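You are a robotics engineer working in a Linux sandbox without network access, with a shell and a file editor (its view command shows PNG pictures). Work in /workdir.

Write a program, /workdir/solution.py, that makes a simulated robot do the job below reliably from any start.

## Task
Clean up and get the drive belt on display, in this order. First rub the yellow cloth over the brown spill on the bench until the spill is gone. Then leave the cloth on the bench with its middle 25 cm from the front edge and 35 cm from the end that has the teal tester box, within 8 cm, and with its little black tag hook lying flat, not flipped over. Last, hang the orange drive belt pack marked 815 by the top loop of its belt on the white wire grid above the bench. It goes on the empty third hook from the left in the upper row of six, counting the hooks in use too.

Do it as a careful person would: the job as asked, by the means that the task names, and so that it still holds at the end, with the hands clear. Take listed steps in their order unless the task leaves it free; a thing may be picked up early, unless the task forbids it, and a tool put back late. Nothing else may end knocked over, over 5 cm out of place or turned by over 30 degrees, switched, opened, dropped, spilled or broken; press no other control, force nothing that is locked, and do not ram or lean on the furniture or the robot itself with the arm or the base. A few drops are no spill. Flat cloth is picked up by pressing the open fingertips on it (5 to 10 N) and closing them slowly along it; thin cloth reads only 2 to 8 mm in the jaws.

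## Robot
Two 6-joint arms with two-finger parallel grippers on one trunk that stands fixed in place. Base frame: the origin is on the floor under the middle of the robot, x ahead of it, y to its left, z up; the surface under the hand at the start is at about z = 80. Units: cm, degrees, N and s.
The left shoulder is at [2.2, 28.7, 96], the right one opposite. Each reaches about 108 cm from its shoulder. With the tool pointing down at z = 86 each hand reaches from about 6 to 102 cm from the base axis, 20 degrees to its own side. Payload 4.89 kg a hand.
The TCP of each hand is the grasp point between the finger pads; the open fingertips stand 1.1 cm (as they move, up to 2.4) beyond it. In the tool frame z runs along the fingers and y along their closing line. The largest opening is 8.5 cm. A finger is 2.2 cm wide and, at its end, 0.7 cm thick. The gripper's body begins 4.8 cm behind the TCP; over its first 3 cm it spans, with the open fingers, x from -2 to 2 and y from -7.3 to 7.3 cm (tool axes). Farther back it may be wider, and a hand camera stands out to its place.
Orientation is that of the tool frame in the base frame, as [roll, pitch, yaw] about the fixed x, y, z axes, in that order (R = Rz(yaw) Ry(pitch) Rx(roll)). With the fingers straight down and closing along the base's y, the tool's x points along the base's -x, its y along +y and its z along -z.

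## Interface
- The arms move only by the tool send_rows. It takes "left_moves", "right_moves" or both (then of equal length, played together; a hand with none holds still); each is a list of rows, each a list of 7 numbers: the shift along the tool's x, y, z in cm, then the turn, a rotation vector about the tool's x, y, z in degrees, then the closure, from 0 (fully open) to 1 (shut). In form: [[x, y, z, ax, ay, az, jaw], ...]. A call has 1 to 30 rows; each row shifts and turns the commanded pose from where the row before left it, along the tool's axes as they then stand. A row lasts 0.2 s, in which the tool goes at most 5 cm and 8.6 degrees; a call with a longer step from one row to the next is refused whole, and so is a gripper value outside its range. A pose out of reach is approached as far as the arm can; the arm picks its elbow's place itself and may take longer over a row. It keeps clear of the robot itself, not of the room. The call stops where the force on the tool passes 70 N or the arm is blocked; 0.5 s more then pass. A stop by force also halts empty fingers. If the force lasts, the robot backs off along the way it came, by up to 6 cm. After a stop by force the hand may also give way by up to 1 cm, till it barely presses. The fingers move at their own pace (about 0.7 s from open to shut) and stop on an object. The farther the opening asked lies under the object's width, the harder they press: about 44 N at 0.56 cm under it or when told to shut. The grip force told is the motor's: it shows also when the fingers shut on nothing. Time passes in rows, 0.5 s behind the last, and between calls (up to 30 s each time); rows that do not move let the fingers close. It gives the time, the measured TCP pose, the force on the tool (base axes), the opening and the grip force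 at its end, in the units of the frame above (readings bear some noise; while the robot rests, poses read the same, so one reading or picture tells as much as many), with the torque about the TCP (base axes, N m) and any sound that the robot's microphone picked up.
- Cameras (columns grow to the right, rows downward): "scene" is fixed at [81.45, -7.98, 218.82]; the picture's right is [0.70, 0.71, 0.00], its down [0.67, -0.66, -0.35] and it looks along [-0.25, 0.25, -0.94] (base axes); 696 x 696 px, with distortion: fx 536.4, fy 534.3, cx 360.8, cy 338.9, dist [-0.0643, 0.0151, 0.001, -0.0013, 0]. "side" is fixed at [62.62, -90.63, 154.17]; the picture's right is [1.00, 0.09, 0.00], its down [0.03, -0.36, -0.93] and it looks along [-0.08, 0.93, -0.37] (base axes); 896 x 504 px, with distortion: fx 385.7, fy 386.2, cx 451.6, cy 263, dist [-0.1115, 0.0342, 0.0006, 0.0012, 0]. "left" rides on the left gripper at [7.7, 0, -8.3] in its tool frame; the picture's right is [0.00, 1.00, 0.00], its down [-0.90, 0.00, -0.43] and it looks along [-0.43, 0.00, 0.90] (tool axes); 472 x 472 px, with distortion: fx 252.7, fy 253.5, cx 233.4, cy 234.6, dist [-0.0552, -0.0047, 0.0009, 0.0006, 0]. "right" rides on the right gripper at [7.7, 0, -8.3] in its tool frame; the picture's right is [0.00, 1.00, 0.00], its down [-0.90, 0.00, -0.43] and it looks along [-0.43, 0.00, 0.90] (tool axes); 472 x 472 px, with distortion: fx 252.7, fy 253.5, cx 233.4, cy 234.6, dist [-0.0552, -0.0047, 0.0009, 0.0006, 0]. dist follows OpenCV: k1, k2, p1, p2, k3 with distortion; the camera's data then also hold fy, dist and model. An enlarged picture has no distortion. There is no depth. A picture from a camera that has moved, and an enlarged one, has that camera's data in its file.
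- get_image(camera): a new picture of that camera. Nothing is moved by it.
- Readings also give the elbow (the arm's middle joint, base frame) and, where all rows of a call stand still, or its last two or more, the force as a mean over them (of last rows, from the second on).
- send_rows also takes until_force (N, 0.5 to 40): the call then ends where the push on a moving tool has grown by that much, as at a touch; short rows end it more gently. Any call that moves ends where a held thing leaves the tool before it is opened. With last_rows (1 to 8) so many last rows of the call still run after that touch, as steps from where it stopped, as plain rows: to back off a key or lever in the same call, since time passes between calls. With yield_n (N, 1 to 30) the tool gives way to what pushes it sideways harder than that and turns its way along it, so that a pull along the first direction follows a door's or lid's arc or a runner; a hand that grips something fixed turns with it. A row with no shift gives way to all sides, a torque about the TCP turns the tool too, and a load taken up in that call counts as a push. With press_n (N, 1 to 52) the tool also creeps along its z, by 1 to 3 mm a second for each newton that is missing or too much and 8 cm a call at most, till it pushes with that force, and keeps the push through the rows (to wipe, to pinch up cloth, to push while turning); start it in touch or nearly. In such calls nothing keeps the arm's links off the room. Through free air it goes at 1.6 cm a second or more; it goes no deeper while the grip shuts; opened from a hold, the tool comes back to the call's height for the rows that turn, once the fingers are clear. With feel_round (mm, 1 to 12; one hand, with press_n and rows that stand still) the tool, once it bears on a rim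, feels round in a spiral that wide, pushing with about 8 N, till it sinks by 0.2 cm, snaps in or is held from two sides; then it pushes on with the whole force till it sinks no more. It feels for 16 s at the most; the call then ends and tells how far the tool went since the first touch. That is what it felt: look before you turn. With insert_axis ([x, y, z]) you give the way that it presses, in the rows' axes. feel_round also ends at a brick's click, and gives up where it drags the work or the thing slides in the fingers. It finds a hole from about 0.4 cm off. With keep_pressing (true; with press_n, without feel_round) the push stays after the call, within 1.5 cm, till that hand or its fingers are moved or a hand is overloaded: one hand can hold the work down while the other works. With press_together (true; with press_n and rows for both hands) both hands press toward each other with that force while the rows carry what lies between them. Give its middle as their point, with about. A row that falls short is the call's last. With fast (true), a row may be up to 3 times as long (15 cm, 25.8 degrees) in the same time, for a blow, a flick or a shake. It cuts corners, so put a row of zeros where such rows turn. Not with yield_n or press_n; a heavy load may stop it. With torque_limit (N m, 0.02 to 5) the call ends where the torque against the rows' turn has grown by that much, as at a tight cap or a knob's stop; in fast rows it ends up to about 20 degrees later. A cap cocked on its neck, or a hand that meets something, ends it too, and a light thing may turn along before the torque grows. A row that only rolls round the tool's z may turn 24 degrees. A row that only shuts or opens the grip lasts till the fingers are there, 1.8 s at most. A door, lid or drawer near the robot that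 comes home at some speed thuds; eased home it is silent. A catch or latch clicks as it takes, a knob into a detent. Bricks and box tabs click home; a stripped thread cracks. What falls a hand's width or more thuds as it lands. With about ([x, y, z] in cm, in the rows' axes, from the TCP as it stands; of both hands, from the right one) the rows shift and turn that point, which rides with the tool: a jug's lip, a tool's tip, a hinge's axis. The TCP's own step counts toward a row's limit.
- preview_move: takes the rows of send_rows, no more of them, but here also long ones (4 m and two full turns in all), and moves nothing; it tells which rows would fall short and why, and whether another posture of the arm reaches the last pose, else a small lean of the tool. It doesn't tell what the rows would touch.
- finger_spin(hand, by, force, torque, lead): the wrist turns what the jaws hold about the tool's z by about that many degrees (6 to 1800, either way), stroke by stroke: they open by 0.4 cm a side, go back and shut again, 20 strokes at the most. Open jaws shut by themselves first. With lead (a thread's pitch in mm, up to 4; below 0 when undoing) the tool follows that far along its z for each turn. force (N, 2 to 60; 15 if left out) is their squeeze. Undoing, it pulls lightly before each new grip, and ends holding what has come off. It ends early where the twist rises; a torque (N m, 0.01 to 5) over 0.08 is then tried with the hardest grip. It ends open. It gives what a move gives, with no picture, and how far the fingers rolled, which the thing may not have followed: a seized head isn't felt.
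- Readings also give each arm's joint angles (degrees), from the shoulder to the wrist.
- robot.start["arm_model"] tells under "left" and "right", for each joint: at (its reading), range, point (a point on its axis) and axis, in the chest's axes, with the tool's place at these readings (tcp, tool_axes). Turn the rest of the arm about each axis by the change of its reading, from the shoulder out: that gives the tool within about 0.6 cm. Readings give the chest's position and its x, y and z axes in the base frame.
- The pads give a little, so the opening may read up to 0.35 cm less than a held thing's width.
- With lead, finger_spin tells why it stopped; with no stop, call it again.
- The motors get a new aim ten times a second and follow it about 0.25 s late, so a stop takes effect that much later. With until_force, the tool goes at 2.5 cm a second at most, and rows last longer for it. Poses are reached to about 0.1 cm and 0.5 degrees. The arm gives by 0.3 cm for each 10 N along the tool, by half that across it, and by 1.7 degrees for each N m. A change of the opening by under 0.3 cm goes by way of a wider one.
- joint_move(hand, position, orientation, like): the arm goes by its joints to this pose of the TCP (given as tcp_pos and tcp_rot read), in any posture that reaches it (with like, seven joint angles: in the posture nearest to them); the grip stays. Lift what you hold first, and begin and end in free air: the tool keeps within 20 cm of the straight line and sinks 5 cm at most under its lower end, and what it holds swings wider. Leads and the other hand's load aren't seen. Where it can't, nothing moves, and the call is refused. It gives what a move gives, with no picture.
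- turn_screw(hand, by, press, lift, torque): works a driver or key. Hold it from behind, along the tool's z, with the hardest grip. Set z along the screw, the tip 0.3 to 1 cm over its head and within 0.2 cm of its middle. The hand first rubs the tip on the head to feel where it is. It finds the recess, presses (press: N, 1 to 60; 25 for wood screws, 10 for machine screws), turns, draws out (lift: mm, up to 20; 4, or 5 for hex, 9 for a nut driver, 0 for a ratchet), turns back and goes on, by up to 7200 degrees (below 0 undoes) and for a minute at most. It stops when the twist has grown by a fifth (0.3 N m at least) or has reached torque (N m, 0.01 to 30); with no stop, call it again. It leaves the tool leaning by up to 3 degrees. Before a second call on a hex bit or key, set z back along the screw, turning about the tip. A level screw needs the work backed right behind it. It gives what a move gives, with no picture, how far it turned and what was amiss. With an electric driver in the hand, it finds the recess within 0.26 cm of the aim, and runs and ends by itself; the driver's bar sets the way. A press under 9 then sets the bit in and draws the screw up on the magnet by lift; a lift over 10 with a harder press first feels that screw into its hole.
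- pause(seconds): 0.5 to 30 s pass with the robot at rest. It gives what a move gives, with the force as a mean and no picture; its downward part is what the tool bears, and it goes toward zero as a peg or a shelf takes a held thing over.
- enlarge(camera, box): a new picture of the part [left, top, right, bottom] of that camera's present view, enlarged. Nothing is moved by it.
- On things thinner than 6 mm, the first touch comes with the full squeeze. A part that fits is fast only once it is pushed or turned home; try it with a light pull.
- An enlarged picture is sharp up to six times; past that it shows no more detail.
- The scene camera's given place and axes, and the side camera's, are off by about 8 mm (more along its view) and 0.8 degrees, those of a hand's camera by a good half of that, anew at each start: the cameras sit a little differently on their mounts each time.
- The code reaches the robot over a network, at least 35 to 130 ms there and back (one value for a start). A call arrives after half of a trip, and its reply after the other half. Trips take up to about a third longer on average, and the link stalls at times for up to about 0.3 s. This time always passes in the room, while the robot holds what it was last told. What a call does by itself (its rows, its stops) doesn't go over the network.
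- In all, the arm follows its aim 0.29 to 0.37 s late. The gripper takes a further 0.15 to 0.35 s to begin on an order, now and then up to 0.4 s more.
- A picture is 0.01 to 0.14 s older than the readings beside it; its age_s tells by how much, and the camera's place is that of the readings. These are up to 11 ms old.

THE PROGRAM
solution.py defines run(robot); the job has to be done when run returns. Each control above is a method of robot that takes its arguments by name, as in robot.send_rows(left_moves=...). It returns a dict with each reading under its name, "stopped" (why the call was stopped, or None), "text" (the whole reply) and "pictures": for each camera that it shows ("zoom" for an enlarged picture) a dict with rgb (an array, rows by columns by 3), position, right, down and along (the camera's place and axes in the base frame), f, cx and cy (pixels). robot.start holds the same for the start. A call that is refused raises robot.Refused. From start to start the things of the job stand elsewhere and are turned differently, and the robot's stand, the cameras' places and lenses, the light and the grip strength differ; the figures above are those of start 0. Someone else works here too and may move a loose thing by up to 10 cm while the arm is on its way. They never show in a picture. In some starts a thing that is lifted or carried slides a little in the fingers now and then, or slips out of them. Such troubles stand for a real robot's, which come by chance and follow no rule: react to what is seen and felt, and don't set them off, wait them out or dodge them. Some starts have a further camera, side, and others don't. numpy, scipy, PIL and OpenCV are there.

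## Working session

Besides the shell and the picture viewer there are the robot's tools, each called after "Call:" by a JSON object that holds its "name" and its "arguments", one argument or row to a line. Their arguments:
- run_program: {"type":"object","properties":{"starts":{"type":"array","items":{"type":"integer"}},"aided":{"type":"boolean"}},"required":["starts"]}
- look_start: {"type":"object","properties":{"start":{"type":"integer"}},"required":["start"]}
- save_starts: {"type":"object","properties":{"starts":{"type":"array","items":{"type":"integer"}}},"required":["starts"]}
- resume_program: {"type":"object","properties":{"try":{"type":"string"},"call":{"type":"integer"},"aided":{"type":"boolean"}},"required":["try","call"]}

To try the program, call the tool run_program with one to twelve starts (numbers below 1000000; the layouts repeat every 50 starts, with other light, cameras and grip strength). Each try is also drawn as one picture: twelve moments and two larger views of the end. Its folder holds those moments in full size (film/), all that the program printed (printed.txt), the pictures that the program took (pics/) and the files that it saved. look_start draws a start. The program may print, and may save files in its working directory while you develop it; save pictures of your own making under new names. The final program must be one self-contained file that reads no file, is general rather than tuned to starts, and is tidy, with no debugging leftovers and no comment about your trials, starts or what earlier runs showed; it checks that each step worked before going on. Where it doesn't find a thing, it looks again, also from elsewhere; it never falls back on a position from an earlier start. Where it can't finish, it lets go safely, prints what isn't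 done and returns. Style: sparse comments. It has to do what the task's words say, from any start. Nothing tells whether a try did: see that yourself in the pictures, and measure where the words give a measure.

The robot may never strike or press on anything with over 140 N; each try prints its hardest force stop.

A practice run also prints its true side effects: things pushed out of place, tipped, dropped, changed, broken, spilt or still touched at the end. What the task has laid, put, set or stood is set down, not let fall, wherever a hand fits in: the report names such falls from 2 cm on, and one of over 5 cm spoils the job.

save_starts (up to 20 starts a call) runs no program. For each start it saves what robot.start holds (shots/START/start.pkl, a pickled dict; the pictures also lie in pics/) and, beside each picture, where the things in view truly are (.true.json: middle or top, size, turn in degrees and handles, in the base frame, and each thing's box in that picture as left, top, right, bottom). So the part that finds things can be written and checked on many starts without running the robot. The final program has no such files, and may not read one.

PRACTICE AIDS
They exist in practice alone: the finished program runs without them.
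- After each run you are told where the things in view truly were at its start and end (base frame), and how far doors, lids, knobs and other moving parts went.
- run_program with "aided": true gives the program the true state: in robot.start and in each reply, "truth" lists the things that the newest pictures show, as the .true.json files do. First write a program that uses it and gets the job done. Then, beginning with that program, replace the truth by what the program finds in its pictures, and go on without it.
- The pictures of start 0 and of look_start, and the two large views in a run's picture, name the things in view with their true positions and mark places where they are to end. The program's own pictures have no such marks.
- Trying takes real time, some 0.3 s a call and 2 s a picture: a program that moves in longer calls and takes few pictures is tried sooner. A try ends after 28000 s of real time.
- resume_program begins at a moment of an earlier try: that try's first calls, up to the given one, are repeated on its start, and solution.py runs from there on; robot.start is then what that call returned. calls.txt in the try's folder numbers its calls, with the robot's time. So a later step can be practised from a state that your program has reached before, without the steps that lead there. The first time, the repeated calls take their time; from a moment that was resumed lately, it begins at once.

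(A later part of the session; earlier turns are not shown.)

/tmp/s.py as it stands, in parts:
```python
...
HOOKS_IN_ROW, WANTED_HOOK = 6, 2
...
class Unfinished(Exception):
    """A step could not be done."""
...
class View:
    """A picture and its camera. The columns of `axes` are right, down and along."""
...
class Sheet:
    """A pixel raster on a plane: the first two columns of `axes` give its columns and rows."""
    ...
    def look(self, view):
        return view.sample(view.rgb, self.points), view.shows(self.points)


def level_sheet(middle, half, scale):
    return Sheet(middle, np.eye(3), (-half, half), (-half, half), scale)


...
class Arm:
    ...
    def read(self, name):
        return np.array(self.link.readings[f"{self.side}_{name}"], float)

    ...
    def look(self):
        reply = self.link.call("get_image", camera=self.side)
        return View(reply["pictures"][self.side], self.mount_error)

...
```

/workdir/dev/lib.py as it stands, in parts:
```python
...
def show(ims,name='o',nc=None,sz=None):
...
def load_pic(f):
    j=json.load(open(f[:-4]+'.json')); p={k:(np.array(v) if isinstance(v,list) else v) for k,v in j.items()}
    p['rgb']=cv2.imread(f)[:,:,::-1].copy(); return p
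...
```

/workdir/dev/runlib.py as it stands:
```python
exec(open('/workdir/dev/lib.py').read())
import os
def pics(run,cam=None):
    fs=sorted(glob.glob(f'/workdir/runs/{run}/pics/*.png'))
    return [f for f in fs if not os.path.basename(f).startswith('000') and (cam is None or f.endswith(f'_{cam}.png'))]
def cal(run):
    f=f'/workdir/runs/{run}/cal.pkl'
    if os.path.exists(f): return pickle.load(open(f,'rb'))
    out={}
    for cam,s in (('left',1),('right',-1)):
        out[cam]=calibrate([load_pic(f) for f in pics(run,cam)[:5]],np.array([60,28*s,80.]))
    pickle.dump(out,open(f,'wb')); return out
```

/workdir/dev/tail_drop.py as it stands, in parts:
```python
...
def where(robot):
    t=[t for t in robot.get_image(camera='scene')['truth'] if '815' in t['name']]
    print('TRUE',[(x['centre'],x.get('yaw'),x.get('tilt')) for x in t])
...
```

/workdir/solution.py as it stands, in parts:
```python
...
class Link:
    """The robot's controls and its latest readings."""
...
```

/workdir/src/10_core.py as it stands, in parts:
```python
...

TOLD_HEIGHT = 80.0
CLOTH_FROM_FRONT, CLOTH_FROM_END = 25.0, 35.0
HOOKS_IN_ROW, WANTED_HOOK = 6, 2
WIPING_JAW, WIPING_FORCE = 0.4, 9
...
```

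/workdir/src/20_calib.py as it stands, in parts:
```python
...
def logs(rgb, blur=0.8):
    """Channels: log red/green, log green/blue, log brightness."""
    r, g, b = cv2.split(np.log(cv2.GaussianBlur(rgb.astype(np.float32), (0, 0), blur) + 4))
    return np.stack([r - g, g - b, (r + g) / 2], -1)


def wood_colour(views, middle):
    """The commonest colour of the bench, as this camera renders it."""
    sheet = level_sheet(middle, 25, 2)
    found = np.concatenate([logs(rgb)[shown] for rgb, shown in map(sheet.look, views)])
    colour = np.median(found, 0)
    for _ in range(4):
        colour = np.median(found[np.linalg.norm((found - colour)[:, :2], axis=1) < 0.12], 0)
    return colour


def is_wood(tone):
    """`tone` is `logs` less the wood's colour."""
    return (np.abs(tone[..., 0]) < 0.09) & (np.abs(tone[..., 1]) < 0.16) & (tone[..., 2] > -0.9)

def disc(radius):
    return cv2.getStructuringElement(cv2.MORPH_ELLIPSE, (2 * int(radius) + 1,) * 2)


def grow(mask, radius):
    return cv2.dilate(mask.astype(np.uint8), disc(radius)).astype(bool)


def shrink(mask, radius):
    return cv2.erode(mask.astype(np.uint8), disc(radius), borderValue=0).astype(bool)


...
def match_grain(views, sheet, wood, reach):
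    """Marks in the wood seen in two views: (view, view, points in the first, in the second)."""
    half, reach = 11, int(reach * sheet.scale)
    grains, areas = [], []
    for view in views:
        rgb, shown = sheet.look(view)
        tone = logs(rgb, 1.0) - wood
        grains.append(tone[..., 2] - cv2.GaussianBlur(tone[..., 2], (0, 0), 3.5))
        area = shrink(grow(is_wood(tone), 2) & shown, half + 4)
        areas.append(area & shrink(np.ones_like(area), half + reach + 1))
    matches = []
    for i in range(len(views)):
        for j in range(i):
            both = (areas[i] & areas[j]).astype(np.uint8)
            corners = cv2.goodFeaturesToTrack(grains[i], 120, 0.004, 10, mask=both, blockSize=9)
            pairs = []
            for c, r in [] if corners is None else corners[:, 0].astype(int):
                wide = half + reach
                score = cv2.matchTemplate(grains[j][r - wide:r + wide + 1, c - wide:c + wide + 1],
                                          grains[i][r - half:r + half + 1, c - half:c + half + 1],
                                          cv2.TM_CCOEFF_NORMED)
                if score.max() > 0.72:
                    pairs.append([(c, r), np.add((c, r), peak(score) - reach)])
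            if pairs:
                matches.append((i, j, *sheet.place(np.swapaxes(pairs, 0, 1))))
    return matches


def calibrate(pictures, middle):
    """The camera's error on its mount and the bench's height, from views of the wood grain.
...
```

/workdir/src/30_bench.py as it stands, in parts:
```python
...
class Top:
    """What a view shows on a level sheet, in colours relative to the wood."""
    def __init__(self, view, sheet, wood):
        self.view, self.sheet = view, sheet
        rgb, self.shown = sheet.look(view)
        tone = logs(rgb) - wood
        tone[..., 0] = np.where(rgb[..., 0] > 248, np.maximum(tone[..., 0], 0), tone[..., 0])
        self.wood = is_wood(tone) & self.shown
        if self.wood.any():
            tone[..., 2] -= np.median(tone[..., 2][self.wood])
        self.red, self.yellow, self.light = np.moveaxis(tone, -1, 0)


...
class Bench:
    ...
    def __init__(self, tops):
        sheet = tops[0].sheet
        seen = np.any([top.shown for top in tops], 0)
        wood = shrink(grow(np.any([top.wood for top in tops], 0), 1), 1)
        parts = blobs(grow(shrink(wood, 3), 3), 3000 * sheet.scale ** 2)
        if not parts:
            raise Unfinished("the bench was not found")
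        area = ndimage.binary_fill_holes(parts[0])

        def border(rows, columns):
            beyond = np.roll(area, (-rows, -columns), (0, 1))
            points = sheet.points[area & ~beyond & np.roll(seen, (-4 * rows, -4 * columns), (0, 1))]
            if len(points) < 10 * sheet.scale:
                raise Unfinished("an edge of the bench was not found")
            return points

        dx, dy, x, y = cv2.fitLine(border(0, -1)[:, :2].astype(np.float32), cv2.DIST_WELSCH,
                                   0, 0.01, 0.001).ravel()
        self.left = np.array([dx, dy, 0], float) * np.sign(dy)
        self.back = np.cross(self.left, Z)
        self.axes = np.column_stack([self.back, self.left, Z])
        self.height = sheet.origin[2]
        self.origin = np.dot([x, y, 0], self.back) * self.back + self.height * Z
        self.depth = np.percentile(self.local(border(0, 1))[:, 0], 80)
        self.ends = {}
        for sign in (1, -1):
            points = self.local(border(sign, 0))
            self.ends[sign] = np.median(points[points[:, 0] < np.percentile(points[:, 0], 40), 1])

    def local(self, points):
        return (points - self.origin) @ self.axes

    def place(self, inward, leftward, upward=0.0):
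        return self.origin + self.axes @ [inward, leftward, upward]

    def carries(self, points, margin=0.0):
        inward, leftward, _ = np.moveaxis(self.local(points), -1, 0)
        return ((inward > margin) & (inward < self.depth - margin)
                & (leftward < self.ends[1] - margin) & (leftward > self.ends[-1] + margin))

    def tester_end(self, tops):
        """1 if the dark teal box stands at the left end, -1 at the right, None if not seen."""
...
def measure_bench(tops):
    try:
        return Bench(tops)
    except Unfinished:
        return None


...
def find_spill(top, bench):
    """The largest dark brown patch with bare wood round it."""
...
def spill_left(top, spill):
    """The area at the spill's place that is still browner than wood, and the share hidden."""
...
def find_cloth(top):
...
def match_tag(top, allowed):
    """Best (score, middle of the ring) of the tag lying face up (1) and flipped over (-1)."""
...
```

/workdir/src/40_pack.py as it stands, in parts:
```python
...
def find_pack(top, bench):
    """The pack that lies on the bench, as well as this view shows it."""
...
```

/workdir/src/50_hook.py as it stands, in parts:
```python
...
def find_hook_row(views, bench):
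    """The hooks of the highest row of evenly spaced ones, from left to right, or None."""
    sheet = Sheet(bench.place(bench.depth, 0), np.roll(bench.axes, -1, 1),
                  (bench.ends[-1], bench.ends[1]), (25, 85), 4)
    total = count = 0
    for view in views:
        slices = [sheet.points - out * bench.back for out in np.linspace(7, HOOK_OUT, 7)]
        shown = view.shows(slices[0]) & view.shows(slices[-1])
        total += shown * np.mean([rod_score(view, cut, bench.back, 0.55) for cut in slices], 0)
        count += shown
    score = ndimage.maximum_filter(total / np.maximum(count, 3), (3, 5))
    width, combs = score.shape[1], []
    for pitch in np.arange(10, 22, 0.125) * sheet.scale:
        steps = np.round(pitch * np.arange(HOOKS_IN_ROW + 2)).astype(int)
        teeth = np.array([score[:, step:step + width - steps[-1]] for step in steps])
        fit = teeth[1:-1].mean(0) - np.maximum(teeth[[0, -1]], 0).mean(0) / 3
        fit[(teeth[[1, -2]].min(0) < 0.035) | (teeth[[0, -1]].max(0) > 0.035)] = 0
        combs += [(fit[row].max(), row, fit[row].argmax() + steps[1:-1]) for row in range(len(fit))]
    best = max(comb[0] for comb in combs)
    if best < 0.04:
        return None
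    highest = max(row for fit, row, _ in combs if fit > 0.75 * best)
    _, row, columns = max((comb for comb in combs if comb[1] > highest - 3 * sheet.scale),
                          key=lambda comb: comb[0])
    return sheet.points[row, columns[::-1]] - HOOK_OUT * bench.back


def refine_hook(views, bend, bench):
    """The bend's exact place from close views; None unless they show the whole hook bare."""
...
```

```bash
cd /workdir && cat > /tmp/e.py <<'EOF'
exec(open('/workdir/dev/lib.py').read())
rows=[]
dirs=[(int(d.split('/')[-1]),d) for d in glob.glob('/workdir/shots/2[0-9][0-9]')]+[(int(d.split('start')[-1]),d) for d in glob.glob('/workdir/runs/02[346]_*')]
for n,d in dirs:
    for cam in ('left','right'):
        p=load_pic(f'{d}/pics/000_{cam}.png'); v=View(p)
        sh=level_sheet([55,p['position'][1]*0.6,80],20,2)
        rgb,shown=sh.look(v)
        px=rgb[shown].astype(float)
        if len(px)<200: continue
        med=np.median(px,0); 
        g=cv2.cvtColor(p['rgb'],cv2.COLOR_RGB2GRAY).astype(np.float32)
        a=cv2.GaussianBlur(g,(0,0),0.6); b=cv2.GaussianBlur(g,(0,0),2)
        ga=np.hypot(*np.gradient(a))[280:]; gb=np.hypot(*np.gradient(b))[280:]
        m=gb>np.percentile(gb,98)
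        sharp=np.percentile(ga[m],90)/np.percentile(gb[m],90)
        noise=np.median(np.abs(g-cv2.GaussianBlur(g,(0,0),1))[410:460,200:270])
        rows.append((n,cam,med,(px[:,0]>250).mean(),sharp,noise,np.log(med[0]/med[1]),np.log(med[1]/med[2])))
def top(name,key,k=6):
    print(name,[(r[0],r[1][0],round(float(key(r)),2)) for r in sorted(rows,key=key)[::-1][:k]])
top('bright',lambda r:r[2][1],8); top('dark',lambda r:-r[2][1]); top('blur',lambda r:-r[4]); top('noise',lambda r:r[5]); top('red',lambda r:r[6]); top('green',lambda r:-r[6]); top('yellow',lambda r:r[7]); top('blue',lambda r:-r[7])
print([ (r[1],r[2]) for r in rows if r[0]==88])
EOF
python /tmp/e.py
```

```text
bright [(88, 'l', 233.0), (78, 'r', 197.0), (78, 'l', 193.0), (249, 'r', 193.0), (262, 'l', 187.0), (84, 'r', 183.0), (231, 'l', 182.0), (278, 'r', 181.0)]
dark [(243, 'r', -114.0), (258, 'l', -115.0), (225, 'l', -116.0), (271, 'l', -123.0), (89, 'r', -124.0), (208, 'l', -126.0)]
blur [(225, 'l', -1.65), (248, 'r', -1.69), (73, 'r', -1.7), (95, 'r', -1.71), (75, 'l', -1.71), (222, 'r', -1.72)]
noise [(204, 'l', 1.9), (237, 'l', 1.69), (246, 'l', 1.51), (273, 'r', 1.43), (257, 'r', 1.41), (200, 'l', 1.4)]
red [(201, 'r', 0.22), (72, 'l', 0.22), (264, 'l', 0.22), (101, 'l', 0.21), (71, 'l', 0.21), (202, 'r', 0.2)]
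green [(98, 'r', -0.03), (248, 'r', -0.05), (218, 'r', -0.05), (268, 'r', -0.05), (205, 'r', -0.05), (235, 'r', -0.06)]
yellow [(76, 'r', 0.43), (253, 'r', 0.41), (211, 'r', 0.4), (96, 'r', 0.39), (239, 'l', 0.38), (71, 'r', 0.38)]
blue [(203, 'l', -0.17), (210, 'l', -0.17), (279, 'l', -0.18), (227, 'l', -0.18), (274, 'l', -0.19), (87, 'l', -0.19)]
[('left', array([253., 233., 166.])), ('right', array([195., 170., 120.]))]
```

```bash
cd /workdir && cat > dev/tail_gain.py <<'EOF'

_call=Link.call
_gain={}
def _c(self,control,**a):
    r=_call(self,control,**a)
    cam=a.get('camera')
    if cam:
        for k,p in r['pictures'].items():
            if cam not in _gain:
                _gain[cam]=TARGET/np.median(p['rgb'][100:250,150:320,1]); print('gain',cam,round(_gain[cam],2))
            p['rgb']=np.clip(p['rgb']*_gain[cam]+np.random.normal(0,NOISE,p['rgb'].shape),0,255).astype(np.uint8)
    return r
Link.call=_c
EOF
(cat src/*.py dev/log.py dev/tail_gain.py; echo "TARGET,NOISE=235,0") > solution.py
```

```text
(no output)
```

Call:
{"name": "run_program", "arguments": {
  "starts": [92,98,100],
  "aided": true
}}

```text
start 92: the program ran to its end; ended at 137 s after 76 calls; force stops 0; side effects: none; picture: runs/031_start92/film.png
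truly, at the start (base frame, cm): microfibre cloth middle [69.0, -11.0, 80.5]; bench top top [65.0, 15.0, 80.0], turned -180.0 degrees; 815 drive belt pack middle [56.0, 27.3, 81.1], turned -49.0 degrees; third upper bench hook top [98.0, 22.5, 143.0], turned -90.0 degrees
truly, at the end (base frame, cm): microfibre cloth middle [69.0, -11.0, 80.5]; bench top top [65.0, 15.0, 80.0], turned -180.0 degrees; 815 drive belt pack middle [56.0, 27.3, 81.1], turned -49.0 degrees; third upper bench hook top [98.0, 22.5, 143.0], turned -90.0 degrees; front brake pad pack middle [53.7, 45.7, 80.5], turned -87.0 degrees; indicator bulb middle [65.0, -47.6, 83.2], turned -180.0 degrees; indicator bulb middle [65.0, -51.1, 83.2], turned -180.0 degrees; blackened bulb middle [65.0, -54.6, 83.2], turned -180.0 degrees; bearing pack middle [52.9, 60.9, 80.6], turned -93.0 degrees; bulb rack middle [65.0, -53.0, 81.2], turned 180.0 degrees
truly, parts that move: plugs drawer slides from 0 (shut) to 330 (open) mm: 0 at the start, 0 to 0 on the way, 0 at the end; sundries drawer slides from 0 (shut) to 330 (open) mm: 0 at the start, 0 to 0 on the way, 0 at the end; tester power switch turns from -12 (shut) to 12 (open) degrees: -12 at the start, -12 to -12 on the way, -12 at the end; test button slides from 0 (shut) to 4 (open) mm: -0 at the start, -0 to -0 on the way, -0 at the end; degreaser spray bottle trigger turns from 0 (shut) to 20 (open) degrees: -0 at the start, -0 to -0 on the way, -0 at the end
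gain left 1.62
  cal [-0.04  0.48 -0.19  0.17  0.07 -0.03] 79.98 193
  cal [-0.07  0.41 -0.18  0.07  0.12 -0.05] 79.97 431
gain right 1.63
  cal [ 0.03  0.04 -0.87  0.06  0.25  0.1 ] 79.98 694
stopped: the bench with its tester box was not found. Not done: wipe off the spill, leave the cloth at its place, hang the belt pack

start 98: the program ran to its end; ended at 71 s after 32 calls; force stops 0; side effects: none; picture: runs/031_start98/film.png
truly, at the start (base frame, cm): microfibre cloth middle [64.0, -11.0, 80.5]; bench top top [60.0, 15.0, 80.0], turned -180.0 degrees; 815 drive belt pack middle [54.1, 20.8, 81.1], turned -133.0 degrees; third upper bench hook top [93.0, 22.5, 143.0], turned -90.0 degrees; front brake pad pack middle [91.9, 37.7, 136.3], turned -88.0 degrees; hand grip pack middle [94.0, -22.5, 133.7], turned -90.0 degrees; indicator bulb middle [60.0, -47.6, 83.2], turned -180.0 degrees; rear brake pad pack middle [91.9, 37.7, 106.3], turned -87.0 degrees
truly, at the end (base frame, cm): microfibre cloth middle [64.0, -11.0, 80.5]; bench top top [60.0, 15.0, 80.0], turned -180.0 degrees; 815 drive belt pack middle [54.1, 20.8, 81.1], turned -133.0 degrees; third upper bench hook top [93.0, 22.5, 143.0], turned -90.0 degrees; front brake pad pack middle [53.8, 45.7, 80.5], turned -87.0 degrees; bearing pack middle [53.0, 60.9, 80.6], turned -93.0 degrees; ink pad middle [79.6, 52.0, 80.8], turned -90.0 degrees; bearing pack middle [91.7, 52.4, 104.9], turned -92.0 degrees; rear brake pad pack middle [91.9, 37.7, 106.3], turned -87.0 degrees; stock tray middle [82.1, 27.0, 82.2], turned -179.0 degrees; rubber stamp middle [86.6, 63.0, 83.9], turned -90.0 degrees; indicator bulb middle [60.0, -47.6, 83.2], turned -180.0 degrees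; indicator bulb middle [60.0, -51.1, 83.2], turned -180.0 degrees; stock slip pad middle [50.6, 78.0, 80.4], turned -87.0 degrees; filled stock slip middle [67.5, 78.0, 80.0]; parts scale tare button middle [76.9, 75.5, 81.9], slid to -0.0 (shut 0.0, open 0.2)
truly, parts that move: parts scale tare button slides from 0 (shut) to 2 (open) mm: -0 at the start, -0 to -0 on the way, -0 at the end
gain left 1.91
  cal [ 0.31  0.07 -0.2  -0.12  0.08  0.2 ] 79.96 25
  cal [ 0.39  0.16 -0.26  0.37 -0.07 -0.24] 80.33 31
  cal [ 0.39  0.06 -0.21 -0.11  0.01  0.1 ] 80.72 149
stopped: the left camera could not be calibrated. Not done: wipe off the spill, leave the cloth at its place, hang the belt pack

start 100: the program ran to its end; ended at 300 s after 134 calls; force stops 0; side effects: none; picture: runs/031_start100/film.png
truly, at the start (base frame, cm): microfibre cloth middle [69.0, -11.0, 80.5]; bench top top [65.0, 15.0, 80.0], turned -180.0 degrees; 815 drive belt pack middle [63.9, 28.1, 81.1], turned -136.0 degrees; third upper bench hook top [98.0, 22.5, 143.0], turned -90.0 degrees
truly, at the end (base frame, cm): microfibre cloth middle [49.1, -25.4, 80.6]; bench top top [65.0, 15.0, 80.0], turned -180.0 degrees; 815 drive belt pack middle [63.9, 28.1, 81.1], turned -136.0 degrees; third upper bench hook top [98.0, 22.5, 143.0], turned -90.0 degrees; indicator bulb middle [65.0, -47.6, 83.2], turned -180.0 degrees; cloth hook middle [59.9, -40.6, 80.2], turned -46.0 degrees; indicator bulb middle [65.0, -51.1, 83.2], turned -180.0 degrees; front brake pad pack middle [59.2, 45.7, 80.5], turned -87.0 degrees; blackened bulb middle [65.0, -54.6, 83.2], turned -180.0 degrees; bulb rack middle [65.0, -53.0, 81.2], turned 180.0 degrees; bearing pack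 middle [58.4, 60.9, 80.6], turned -93.0 degrees
truly, parts that move: plugs drawer slides from 0 (shut) to 330 (open) mm: 0 at the start, 0 to 0 on the way, 0 at the end; brakes drawer slides from 0 (shut) to 330 (open) mm: 0 at the start, 0 to 0 on the way, 0 at the end; sundries drawer slides from 0 (shut) to 330 (open) mm: 0 at the start, 0 to 0 on the way, 0 at the end; tester power switch turns from -12 (shut) to 12 (open) degrees: -12 at the start, -12 to -12 on the way, -12 at the end; test button slides from 0 (shut) to 4 (open) mm: -0 at the start, -0 to -0 on the way, -0 at the end; degreaser spray bottle trigger turns from 0 (shut) to 20 (open) degrees: -0 at the start, -0 to -0 on the way, -0 at the end
gain left 1.87
  cal [ 0.17 -0.3  -1.11  0.28  0.35 -0.29] 80.28 14
  cal [-0.13 -0.58 -1.24 -0.12  0.64  0.31] 79.99 265
gain right 1.58
  cal [ 0.05  0.01 -0.6  -0.03  0.01  0.68] 79.98 444
  [101] survey -> (array([21.64,  1.31, 79.99]), array([ 1.  ,  0.06, -0.  ]), np.float64(83.5), array([132.51, -66.48]), -1)
spill: 0.0 of 34 cm2 left, 5% hidden
tag: fits 0.92 face up, 0.71 flipped
cloth: 2.4 cm from its place
    ! 224.8 left [61.28, 28.57, 106.55] F [0.6, 0.4, -0.5] gap 8.53  ['left hand out of reach, approached as far as the arm can: row 4 (row 4: joint 4 at its end (1 is at the shoulder); short by 0.6 cm and 0.0 degrees)']
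stopped: the empty third hook of the upper row was not found. Not done: hang the belt pack
```

```bash
cd /workdir && cp out/solution_clean_026.py solution.py; for r in runs/027_*; do echo $r; head -14 $r/printed.txt | cut -c1-200; done
```

```text
runs/027_*head: cannot open 'runs/027_*/printed.txt' for reading: No such file or directory
```

```bash
cd /workdir && cat > dev/gain_test.py <<'EOF'
exec(open('/workdir/dev/runlib.py').read())
from multiprocessing import Pool
cv2.setNumThreads(1)
def one(a):
    run,target=a
    fs=pics(run); s=''.join(f.split('_')[-1][0] for f in fs)
    assert s.startswith('lllllrrrrrlllrrrrrrrrrrrrzllrrzzzzzl'),s
    cams=['left' if c=='l' else 'right' for c in s]
    for k in (30,31,34): cams[k]='left'
    P=[load_pic(f) for f in fs]
    gain={}
    for cam,sl in (('left',P[:5]),('right',P[5:10])):
        gain[cam]=target/np.median([p['rgb'][60:250,100:370,1] for p in sl]) if target else 1
    for p,c in zip(P,cams): p['rgb']=np.clip(p['rgb']*gain[c],0,255).astype(np.uint8)
    C={'left':calibrate(P[:5],np.array([60,28,80.])),'right':calibrate(P[5:10],np.array([60,-28,80.]))}
    V=[View(p,C[c][0]) for p,c in zip(P,cams)]
    h=np.mean([C[c][1] for c in C]); out=f"{run} {target} g {gain['left']:.2f} {gain['right']:.2f} marks {C['left'][2]} {C['right'][2]} h {h:.2f}"
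    plan=Sheet(h*Z,np.eye(3),(0,135),(-125,135),3)
    tops=[Top(V[k],plan,C[cams[k]][3]) for k in range(10,16)]
    b=measure_bench(tops)
    if b is None: return out+' NO BENCH'
    out+=f" | x0 {b.origin[0]:.1f} b {b.back[1]:.3f} d {b.depth:.1f} ends {b.ends[1]:.1f} {b.ends[-1]:.1f} T {b.tester_end(tops)}"
    sp=[x for x in (find_spill(t,b) for t in tops) if x]; out+=f" | spill {[round(x.area) for x in sp]}"
    wood=C['right'][3]
    near=b.place(25,b.ends[-1]+35,0.4)
    cl=find_cloth(Top(V[22],level_sheet(near,40,5),wood)); out+=f" cloth {cl and (cl.middle-near)[:2]} {cl and cl.in_full_view}"
    if sp:
        sp=max(sp,key=lambda x:x.area)
        out+=" left %.1f %.2f"%spill_left(Top(V[23],level_sheet(sp.middle,14,8),wood),sp)
    if cl:
        top=cl.top; nr=grow(cl.mask,25)&shrink(top.shown,10)
        _,tag=max(match_tag(top,nr).values(),key=lambda i:i[0])
        close=Top(V[25],level_sheet(tag,6,10),wood); f=match_tag(close,np.linalg.norm(close.sheet.uv,axis=-1)<1.5)
        out+=f" tag {f[1][0]:.2f} {f[-1][0]:.2f}"
    row=find_hook_row(V[26:30],b); bend=None if row is None else refine_hook(V[30:34],row[2],b)
    out+=f" | hook {row is not None} {bend}"
    pk=[x for x in (find_pack(t,b) for t in tops[:3]) if x]; out+=f" pack {[round(float(x.score),2) for x in pk]}"
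    return out
if __name__=='__main__':
    jobs=[(r,int(t)) for r in sys.argv[1].split(',') for t in sys.argv[2].split(',')]
    with Pool(2) as p:
        for o in p.imap(one,jobs): print(o,flush=True)
EOF
time OMP_NUM_THREADS=1 OPENBLAS_NUM_THREADS=1 python dev/gain_test.py 024_start88,026_start92,026_start98,026_start100 0,210,230,250
```

```text
024_start88 0 g 1.00 1.00 marks 218 868 h 79.95 | x0 20.0 b 0.000 d 79.7 ends 100.0 -60.0 T -1 | spill [29, 32] cloth [1.13 2.16] True left 0.0 0.00 tag 0.93 0.68 | hook True [ 88.07  27.56 142.72] pack [0.97, 0.95]
024_start88 210 g 0.95 1.27 marks 209 561 h 79.95 | x0 20.0 b -0.000 d 79.7 ends 100.0 -60.0 T -1 | spill [33] cloth [1.14 2.17] True left 0.0 0.00 tag 0.93 0.68 | hook True [ 88.07  27.56 142.71] pack [0.97, 0.95]
024_start88 230 g 1.05 1.39 marks 248 364 h 79.96 | x0 20.0 b 0.000 d 79.7 ends 100.0 -60.0 T None | spill [34] cloth [1.13 2.17] True left 101.8 0.00 tag 0.91 0.70 | hook True [ 88.06  27.56 142.72] pack [0.97, 0.94]multiprocessing.pool.RemoteTraceback: 
"""
Traceback (most recent call last):
  File "/workdir/dev/gain_test.py", line 35, in one
    row=find_hook_row(V[26:30],b); bend=None if row is None else refine_hook(V[30:34],row[2],b)
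  File "/workdir/src/50_hook.py", line 35, in find_hook_row
    combs += [(fit[row].max(), row, fit[row].argmax() + steps[1:-1]) for row in range(len(fit))]
               ~~~~~~~~~~~~^^
ValueError: zero-size array to reduction operation maximum which has no identity
"""

The above exception was the direct cause of the following exception:

Traceback (most recent call last):
  File "/workdir/dev/gain_test.py", line 42, in <module>
    for o in p.imap(one,jobs): print(o,flush=True)
             ~~~~~~^^^^^^^^^^
ValueError: zero-size array to reduction operation maximum which has no identity

real	0m38.991s
user	1m11.225s
sys	0m4.248s
```

```bash
cd /workdir && python - <<'EOF'
def sub(path, old, new):
    s=open(path).read()
    assert s.count(old)==1,(path,old,s.count(old))
    open(path,'w').write(s.replace(old,new))
sub('src/20_calib.py','''    found = np.concatenate([logs(rgb)[shown] for rgb, shown in map(sheet.look, views)])
    colour = np.median(found, 0)
    for _ in range(4):
        colour = np.median(found[np.linalg.norm((found - colour)[:, :2], axis=1) < 0.12], 0)
    return colour


def is_wood(tone):
    """`tone` is `logs` less the wood's colour."""
''','''    seen = [sheet.look(view) for view in views]
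    exposed = np.concatenate([logs(rgb)[shown & ~clipped(rgb)[..., 0]] for rgb, shown in seen])
    found = exposed[exposed[:, 2] > np.percentile(exposed[:, 2], 40)]
    colour = np.median(found, 0)
    for _ in range(4):
        colour = np.median(found[np.linalg.norm((found - colour)[:, :2], axis=1) < 0.12], 0)
    blue = np.median(np.concatenate([rgb[shown, 2] for rgb, shown in seen]))
    return np.append(colour[:2], np.log(blue + 4) + colour[1] + colour[0] / 2)


def tones(rgb, wood, blur=0.8):
    """`logs` less the wood's colour. What may be overexposed wood gets its hue back."""
    red, yellow, light = np.moveaxis(logs(rgb, blur) - wood, -1, 0)
    lost = clipped(rgb) & (light - yellow - red / 2 < 0.3)[..., None]
    more_green = lost[..., 1] * np.maximum(-yellow, 0)
    more_red = lost[..., 0] * np.maximum(more_green - red, 0)
    return np.stack([red + more_red - more_green, yellow + more_green,
                     light + (more_red + more_green) / 2], -1).astype(np.float32)


def is_wood(tone):
''')
sub('src/20_calib.py','''def wood_colour(''','''def clipped(rgb):
    return cv2.dilate(rgb, disc(1)) > 250


def wood_colour(''')
sub('src/20_calib.py','tone = logs(rgb, 1.0) - wood','tone = tones(rgb, wood, 1.0)')
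sub('src/30_bench.py','''        tone = logs(rgb) - wood
        tone[..., 0] = np.where(rgb[..., 0] > 248, np.maximum(tone[..., 0], 0), tone[..., 0])
''','''        tone = tones(rgb, wood)
''')
sub('src/30_bench.py','''            self.ends[sign] = np.median(points[points[:, 0] < np.percentile(points[:, 0], 40), 1])
''','''            self.ends[sign] = np.median(points[points[:, 0] < np.percentile(points[:, 0], 40), 1])
        if (self.ends[1] - self.ends[-1]) * self.depth > 1.3 * area.sum() / sheet.scale ** 2:
            raise Unfinished("the bench's outline is unclear")
''')
sub('src/50_hook.py','np.arange(10, 22, 0.125) * sheet.scale:','np.arange(10 * sheet.scale, (width - 1) / (HOOKS_IN_ROW + 1), 0.5):')
sub('src/50_hook.py','best = max(comb[0] for comb in combs)','best = max((comb[0] for comb in combs), default=0)')
EOF
time OMP_NUM_THREADS=1 OPENBLAS_NUM_THREADS=1 python dev/gain_test.py 024_start88,026_start92,026_start98,026_start100 0,210,230,250
```

```text
024_start88 0 g 1.00 1.00 marks 395 863 h 79.95 | x0 19.7 b -0.000 d 80.0 ends 100.0 -60.0 T -1 | spill [30, 32] cloth [1.47 2.16] True left 0.0 0.00 tag 0.93 0.68 | hook True [ 88.07  27.56 142.72] pack [0.97, 0.95]
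024_start88 210 g 0.95 1.27 marks 353 807 h 79.95 | x0 19.5 b -0.008 d 80.2 ends 100.3 -59.5 T -1 | spill [29, 32] cloth [1.86 2.01] True left 0.0 0.00 tag 0.93 0.69 | hook True [ 88.06  27.6  142.72] pack [0.97, 0.95]
024_start88 230 g 1.05 1.39 marks 468 714 h 79.95 | x0 19.0 b -0.000 d 80.7 ends 100.0 -59.7 T -1 | spill [30, 9, 32] cloth [2.15 1.83] True left 0.0 0.00 tag 0.93 0.68 | hook True [ 88.06  27.56 142.72] pack [0.97, 0.94]/workdir/src/50_hook.py:11: RuntimeWarning: Mean of empty slice.
  pixels = width * view.focal[0] / np.linalg.norm(points.mean((0, 1)) - view.position)
numpy/_core/_methods.py:136: RuntimeWarning: invalid value encountered in divide
  ret = um.true_divide(
multiprocessing.pool.RemoteTraceback: 
"""
Traceback (most recent call last):
  File "/workdir/dev/gain_test.py", line 35, in one
    row=find_hook_row(V[26:30],b); bend=None if row is None else refine_hook(V[30:34],row[2],b)
  File "/workdir/src/50_hook.py", line 26, in find_hook_row
    total += shown * np.mean([rod_score(view, cut, bench.back, 0.55) for cut in slices], 0)
                              ~~~~~~~~~^^^^^^^^^^^^^^^^^^^^^^^^^^^^^
  File "/workdir/src/50_hook.py", line 12, in rod_score
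    light = logs(view.rgb, 0.3 * pixels)[..., 2]
            ~~~~^^^^^^^^^^^^^^^^^^^^^^^^
  File "/workdir/src/20_calib.py", line 7, in logs
    r, g, b = cv2.split(np.log(cv2.GaussianBlur(rgb.astype(np.float32), (0, 0), blur) + 4))
                               ~~~~~~~~~~~~~~~~^^^^^^^^^^^^^^^^^^^^^^^^^^^^^^^^^^^^^^
cv2.error: OpenCV(4.12.0) /io/opencv/modules/imgproc/src/smooth.dispatch.cpp:293: error: (-215:Assertion failed) ksize.width > 0 && ksize.width % 2 == 1 && ksize.height > 0 && ksize.height % 2 == 1 in function 'createGaussianKernels'

"""

The above exception was the direct cause of the following exception:

Traceback (most recent call last):
  File "/workdir/dev/gain_test.py", line 42, in <module>
    for o in p.imap(one,jobs): print(o,flush=True)
             ~~~~~~^^^^^^^^^^
cv2.error: OpenCV(4.12.0) /io/opencv/modules/imgproc/src/smooth.dispatch.cpp:293: error: (-215:Assertion failed) ksize.width > 0 && ksize.width % 2 == 1 && ksize.height > 0 && ksize.height % 2 == 1 in function 'createGaussianKernels'


real	0m59.861s
user	1m47.492s
sys	0m5.686s
```

```bash
cd /workdir && sed -i 's/    return cv2.dilate(rgb, disc(1)) > 250/    return rgb > 246/' src/20_calib.py && cat > /tmp/f.py <<'EOF'
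exec(open('/workdir/dev/runlib.py').read())
ims=[]
for run,target in (('024_start88',250),('026_start98',235),('026_start92',235)):
    fs=pics(run); P=[load_pic(f) for f in fs[:16]]; cams=[f.split('_')[-1][:-4] for f in fs[:16]]
    C=cal(run); gain={}
    for cam,sl in (('left',P[:5]),('right',P[5:10])): gain[cam]=target/np.median([p['rgb'][60:250,100:370,1] for p in sl])
    for p,c in zip(P,cams): p['rgb']=np.clip(p['rgb']*gain[c],0,255).astype(np.uint8)
    W={'left':wood_colour([View(p) for p in P[:5]],np.array([60,28,80.])),'right':wood_colour([View(p) for p in P[5:10]],np.array([60,-28,80.]))}
    print(run,W,{c:C[c][3] for c in C})
    for k in (12,13,15):
        ims+=[P[k]['rgb'],is_wood(tones(P[k]['rgb'],W[cams[k]]))]
show(ims,'o',6,240)
EOF
python /tmp/f.py
```

```text
024_start88 {'left': array([0.14, 0.28, 5.62]), 'right': array([0.17, 0.31, 5.6 ])} {'left': array([0.12, 0.28, 5.48], dtype=float32), 'right': array([0.17, 0.28, 5.24], dtype=float32)}
026_start98 {'left': array([0.13, 0.27, 5.57]), 'right': array([0.07, 0.19, 5.46])} {'left': array([0.12, 0.24, 5.04]), 'right': array([0.06, 0.17, 5.01])}
026_start92 {'left': array([0.13, 0.25, 5.56]), 'right': array([0.13, 0.25, 5.49])} {'left': array([0.12, 0.24, 5.11]), 'right': array([0.12, 0.24, 5.01])}
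```

View /workdir/out/o.png

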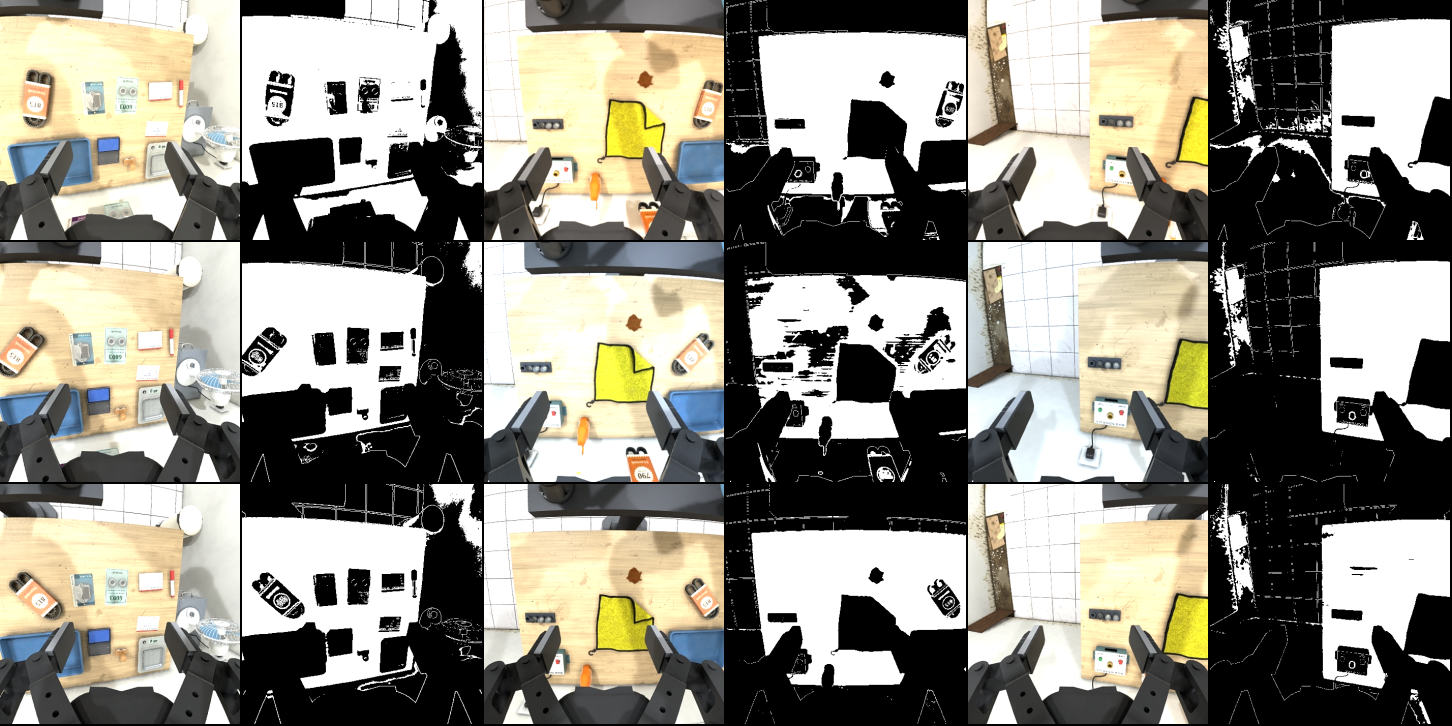

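```bash
cd /workdir && python - <<'EOF'
def sub(path, old, new):
    s=open(path).read()
    assert s.count(old)==1,(path,old,s.count(old))
    open(path,'w').write(s.replace(old,new))
sub('src/20_calib.py','''    lost = clipped(rgb) & (light - yellow - red / 2 < 0.3)[..., None]
    more_green = lost[..., 1] * np.maximum(-yellow, 0)
    more_red = lost[..., 0] * np.maximum(more_green - red, 0)
''','''    wood_like = (light - yellow - red / 2 < 0.35) & (rgb[..., 2] < CLIPPED - 10)
    more_green = (wood_like & (rgb[..., 1] > CLIPPED)) * np.maximum(-yellow, 0)
    more_red = (wood_like & (rgb[..., 0] > CLIPPED)) * np.maximum(more_green - red, 0)
''')
sub('src/20_calib.py','''def clipped(rgb):
    return rgb > 246


''','')
sub('src/20_calib.py','shown & ~clipped(rgb)[..., 0]]','shown & (rgb[..., 0] < CLIPPED)]')
sub('src/10_core.py','''TOLD_HEIGHT = 80.0
''','''TOLD_HEIGHT = 80.0
CLIPPED = 246
''')
sub('src/30_bench.py','''        if (self.ends[1] - self.ends[-1]) * self.depth > 1.3 * area.sum() / sheet.scale ** 2:
''','''        rectangle = self.carries(sheet.points)
        if (area & rectangle).sum() < 0.8 * (area | rectangle).sum():
''')
sub('src/30_bench.py','''            raise Unfinished("the bench's outline is unclear")
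''','''            raise Unfinished("the bench's outline is unclear")
''')
EOF
sed -i 's/    b=measure_bench(tops)$/    b=measure_bench(tops)/' dev/gain_test.py
time OMP_NUM_THREADS=1 OPENBLAS_NUM_THREADS=1 python dev/gain_test.py 024_start88,026_start92,026_start98,026_start100 0,100,215,235,250
```

```text
024_start88 0 g 1.00 1.00 marks 420 865 h 79.96 | x0 20.0 b -0.000 d 79.7 ends 100.0 -60.0 T -1 | spill [30, 32] cloth [1.15 2.16] True left 0.0 0.00 tag 0.92 0.68 | hook True [ 88.07  27.56 142.72] pack [0.97, 0.95]
024_start88 100 g 0.45 0.61 marks 338 872 h 79.95 | x0 20.0 b -0.000 d 79.7 ends 100.2 -60.0 T -1 | spill [29, 32] cloth [1.15 2.15] True left 0.0 0.00 tag 0.93 0.68 | hook True [ 88.06  27.56 142.72] pack [0.97, 0.95]
024_start88 215 g 0.98 1.30 marks 376 780 h 79.95 | x0 20.0 b 0.000 d 79.7 ends 100.0 -59.7 T -1 | spill [30, 32] cloth [1.14 1.83] True left 0.0 0.00 tag 0.93 0.68 | hook True [ 88.07  27.56 142.72] pack [0.97, 0.95]
024_start88 235 g 1.07 1.42 marks 453 757 h 79.95 | x0 20.1 b 0.001 d 79.6 ends 100.0 -59.7 T -1 | spill [30, 9, 32] cloth [1.04 1.82] True left 0.0 0.00 tag 0.93 0.68 | hook True [ 88.06  27.56 142.72] pack [0.97, 0.94]
024_start88 250 g 1.14 1.52 marks 179 606 h 79.95 | x0 19.5 b -0.001 d 91.4 ends 130.0 -59.6 T -1 | spill [28, 32] cloth [1.66 1.83] True left 0.0 0.00 tag 0.93 0.68 | hook True None pack [0.97, 0.92]
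026_start92 0 g 1.00 1.00 marks 701 849 h 79.98 | x0 25.0 b 0.001 d 80.0 ends 95.0 -65.0 T -1 | spill [30, 33] cloth [1.04 2.03] True left 0.0 0.00 tag 0.91 0.69 | hook True [ 93.14  22.51 142.85] pack [0.97, 0.98, 0.97]
026_start92 100 g 0.67 0.68 marks 699 838 h 79.98 | x0 25.0 b 0.001 d 79.9 ends 94.9 -65.1 T -1 | spill [30, 33] cloth [1.   2.02] True left 0.0 0.00 tag 0.92 0.69 | hook True [ 93.14  22.5  142.85] pack [0.97, 0.98, 0.97]
026_start92 215 g 1.44 1.47 marks 626 826 h 79.98 | x0 25.1 b 0.003 d 79.8 ends 94.8 -65.2 T -1 | spill [30, 33] cloth [0.89 2.03] True left 0.0 0.00 tag 0.91 0.69 | hook True [ 93.16  22.49 142.85] pack [0.97, 0.98, 0.98]
026_start92 235 g 1.58 1.61 marks 452 813 h 79.98 | x0 25.1 b 0.003 d 79.7 ends 94.8 -64.8 T -1 | spill [31, 8, 33] cloth [0.88 1.7 ] True left 0.0 0.00 tag 0.91 0.69 | hook True [ 93.15  22.5  142.85] pack [0.96]
026_start92 250 g 1.68 1.71 marks 18 689 h 80.46 NO BENCH
026_start98 0 g 1.00 1.00 marks 617 980 h 79.97 | x0 20.0 b -0.001 d 79.7 ends 94.7 -65.0 T -1 | spill [29, 9, 32] cloth [1.09 2.02] True left 0.0 0.00 tag 0.91 0.73 | hook True [ 87.99  22.6  142.76] pack [0.97, 0.98, 0.97]
026_start98 100 g 0.71 0.66 marks 550 969 h 79.97 | x0 20.0 b -0.000 d 79.7 ends 95.0 -65.0 T -1 | spill [29, 32] cloth [1.1  2.02] True left 0.0 0.00 tag 0.91 0.73 | hook True [ 87.98  22.6  142.77] pack [0.97, 0.98, 0.97]
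026_start98 215 g 1.52 1.41 marks 458 905 h 79.97 | x0 20.0 b -0.001 d 79.6 ends 94.7 -64.9 T -1 | spill [30, 10, 32] cloth [1.07 2.02] True left 0.0 0.00 tag 0.91 0.74 | hook True [ 88.    22.61 142.77] pack [0.95, 0.94]
026_start98 235 g 1.67 1.55 marks 356 579 h 79.96 | x0 20.1 b -0.003 d 79.6 ends 94.8 -64.8 T -1 | spill [10, 32] cloth [1.03 2.  ] True left 0.0 0.00 tag 0.92 0.73 | hook True [ 87.99  22.61 142.77] pack [0.9]
026_start98 250 g 1.77 1.64 marks 258 464 h 79.96 | x0 20.2 b -0.004 d 79.5 ends 94.7 -64.8 T -1 | spill [10, 31] cloth [1.02 1.94] True left 0.0 0.00 tag 0.92 0.73 | hook True [ 87.99  22.62 142.76] pack []
026_start100 0 g 1.00 1.00 marks 627 888 h 79.99 | x0 25.0 b -0.000 d 80.0 ends 95.0 -65.0 T -1 | spill [28, 32] cloth [0.88 1.96] True left 0.0 0.00 tag 0.92 0.70 | hook True [ 93.04  22.58 142.81] pack [0.95, 0.96]
026_start100 100 g 0.71 0.65 marks 636 895 h 79.99 | x0 25.0 b 0.001 d 80.0 ends 95.0 -65.0 T -1 | spill [28, 32] cloth [0.9  1.95] True left 0.0 0.00 tag 0.91 0.71 | hook True [ 93.04  22.58 142.81] pack [0.95, 0.96]
026_start100 215 g 1.54 1.40 marks 531 890 h 79.99 | x0 25.0 b 0.000 d 79.7 ends 94.7 -65.0 T -1 | spill [29, 33] cloth [0.86 1.95] True left 0.0 0.00 tag 0.92 0.71 | hook True [ 93.04  22.58 142.82] pack [0.95, 0.93]
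026_start100 235 g 1.68 1.53 marks 390 787 h 79.99 | x0 25.0 b -0.001 d 79.7 ends 94.7 -65.0 T -1 | spill [29, 32] cloth [0.9  1.96] True left 0.0 0.00 tag 0.91 0.71 | hook True [ 93.05  22.59 142.82] pack [0.93]
026_start100 250 g 1.79 1.62 marks 217 581 h 80.00 | x0 25.0 b 0.001 d 79.4 ends 94.6 -65.0 T -1 | spill [10, 32] cloth [0.84 1.94] True left 0.0 0.00 tag 0.91 0.71 | hook True [ 93.06  22.58 142.82] pack []
real	5m8.037s
user	9m17.670s
sys	0m13.464s
```

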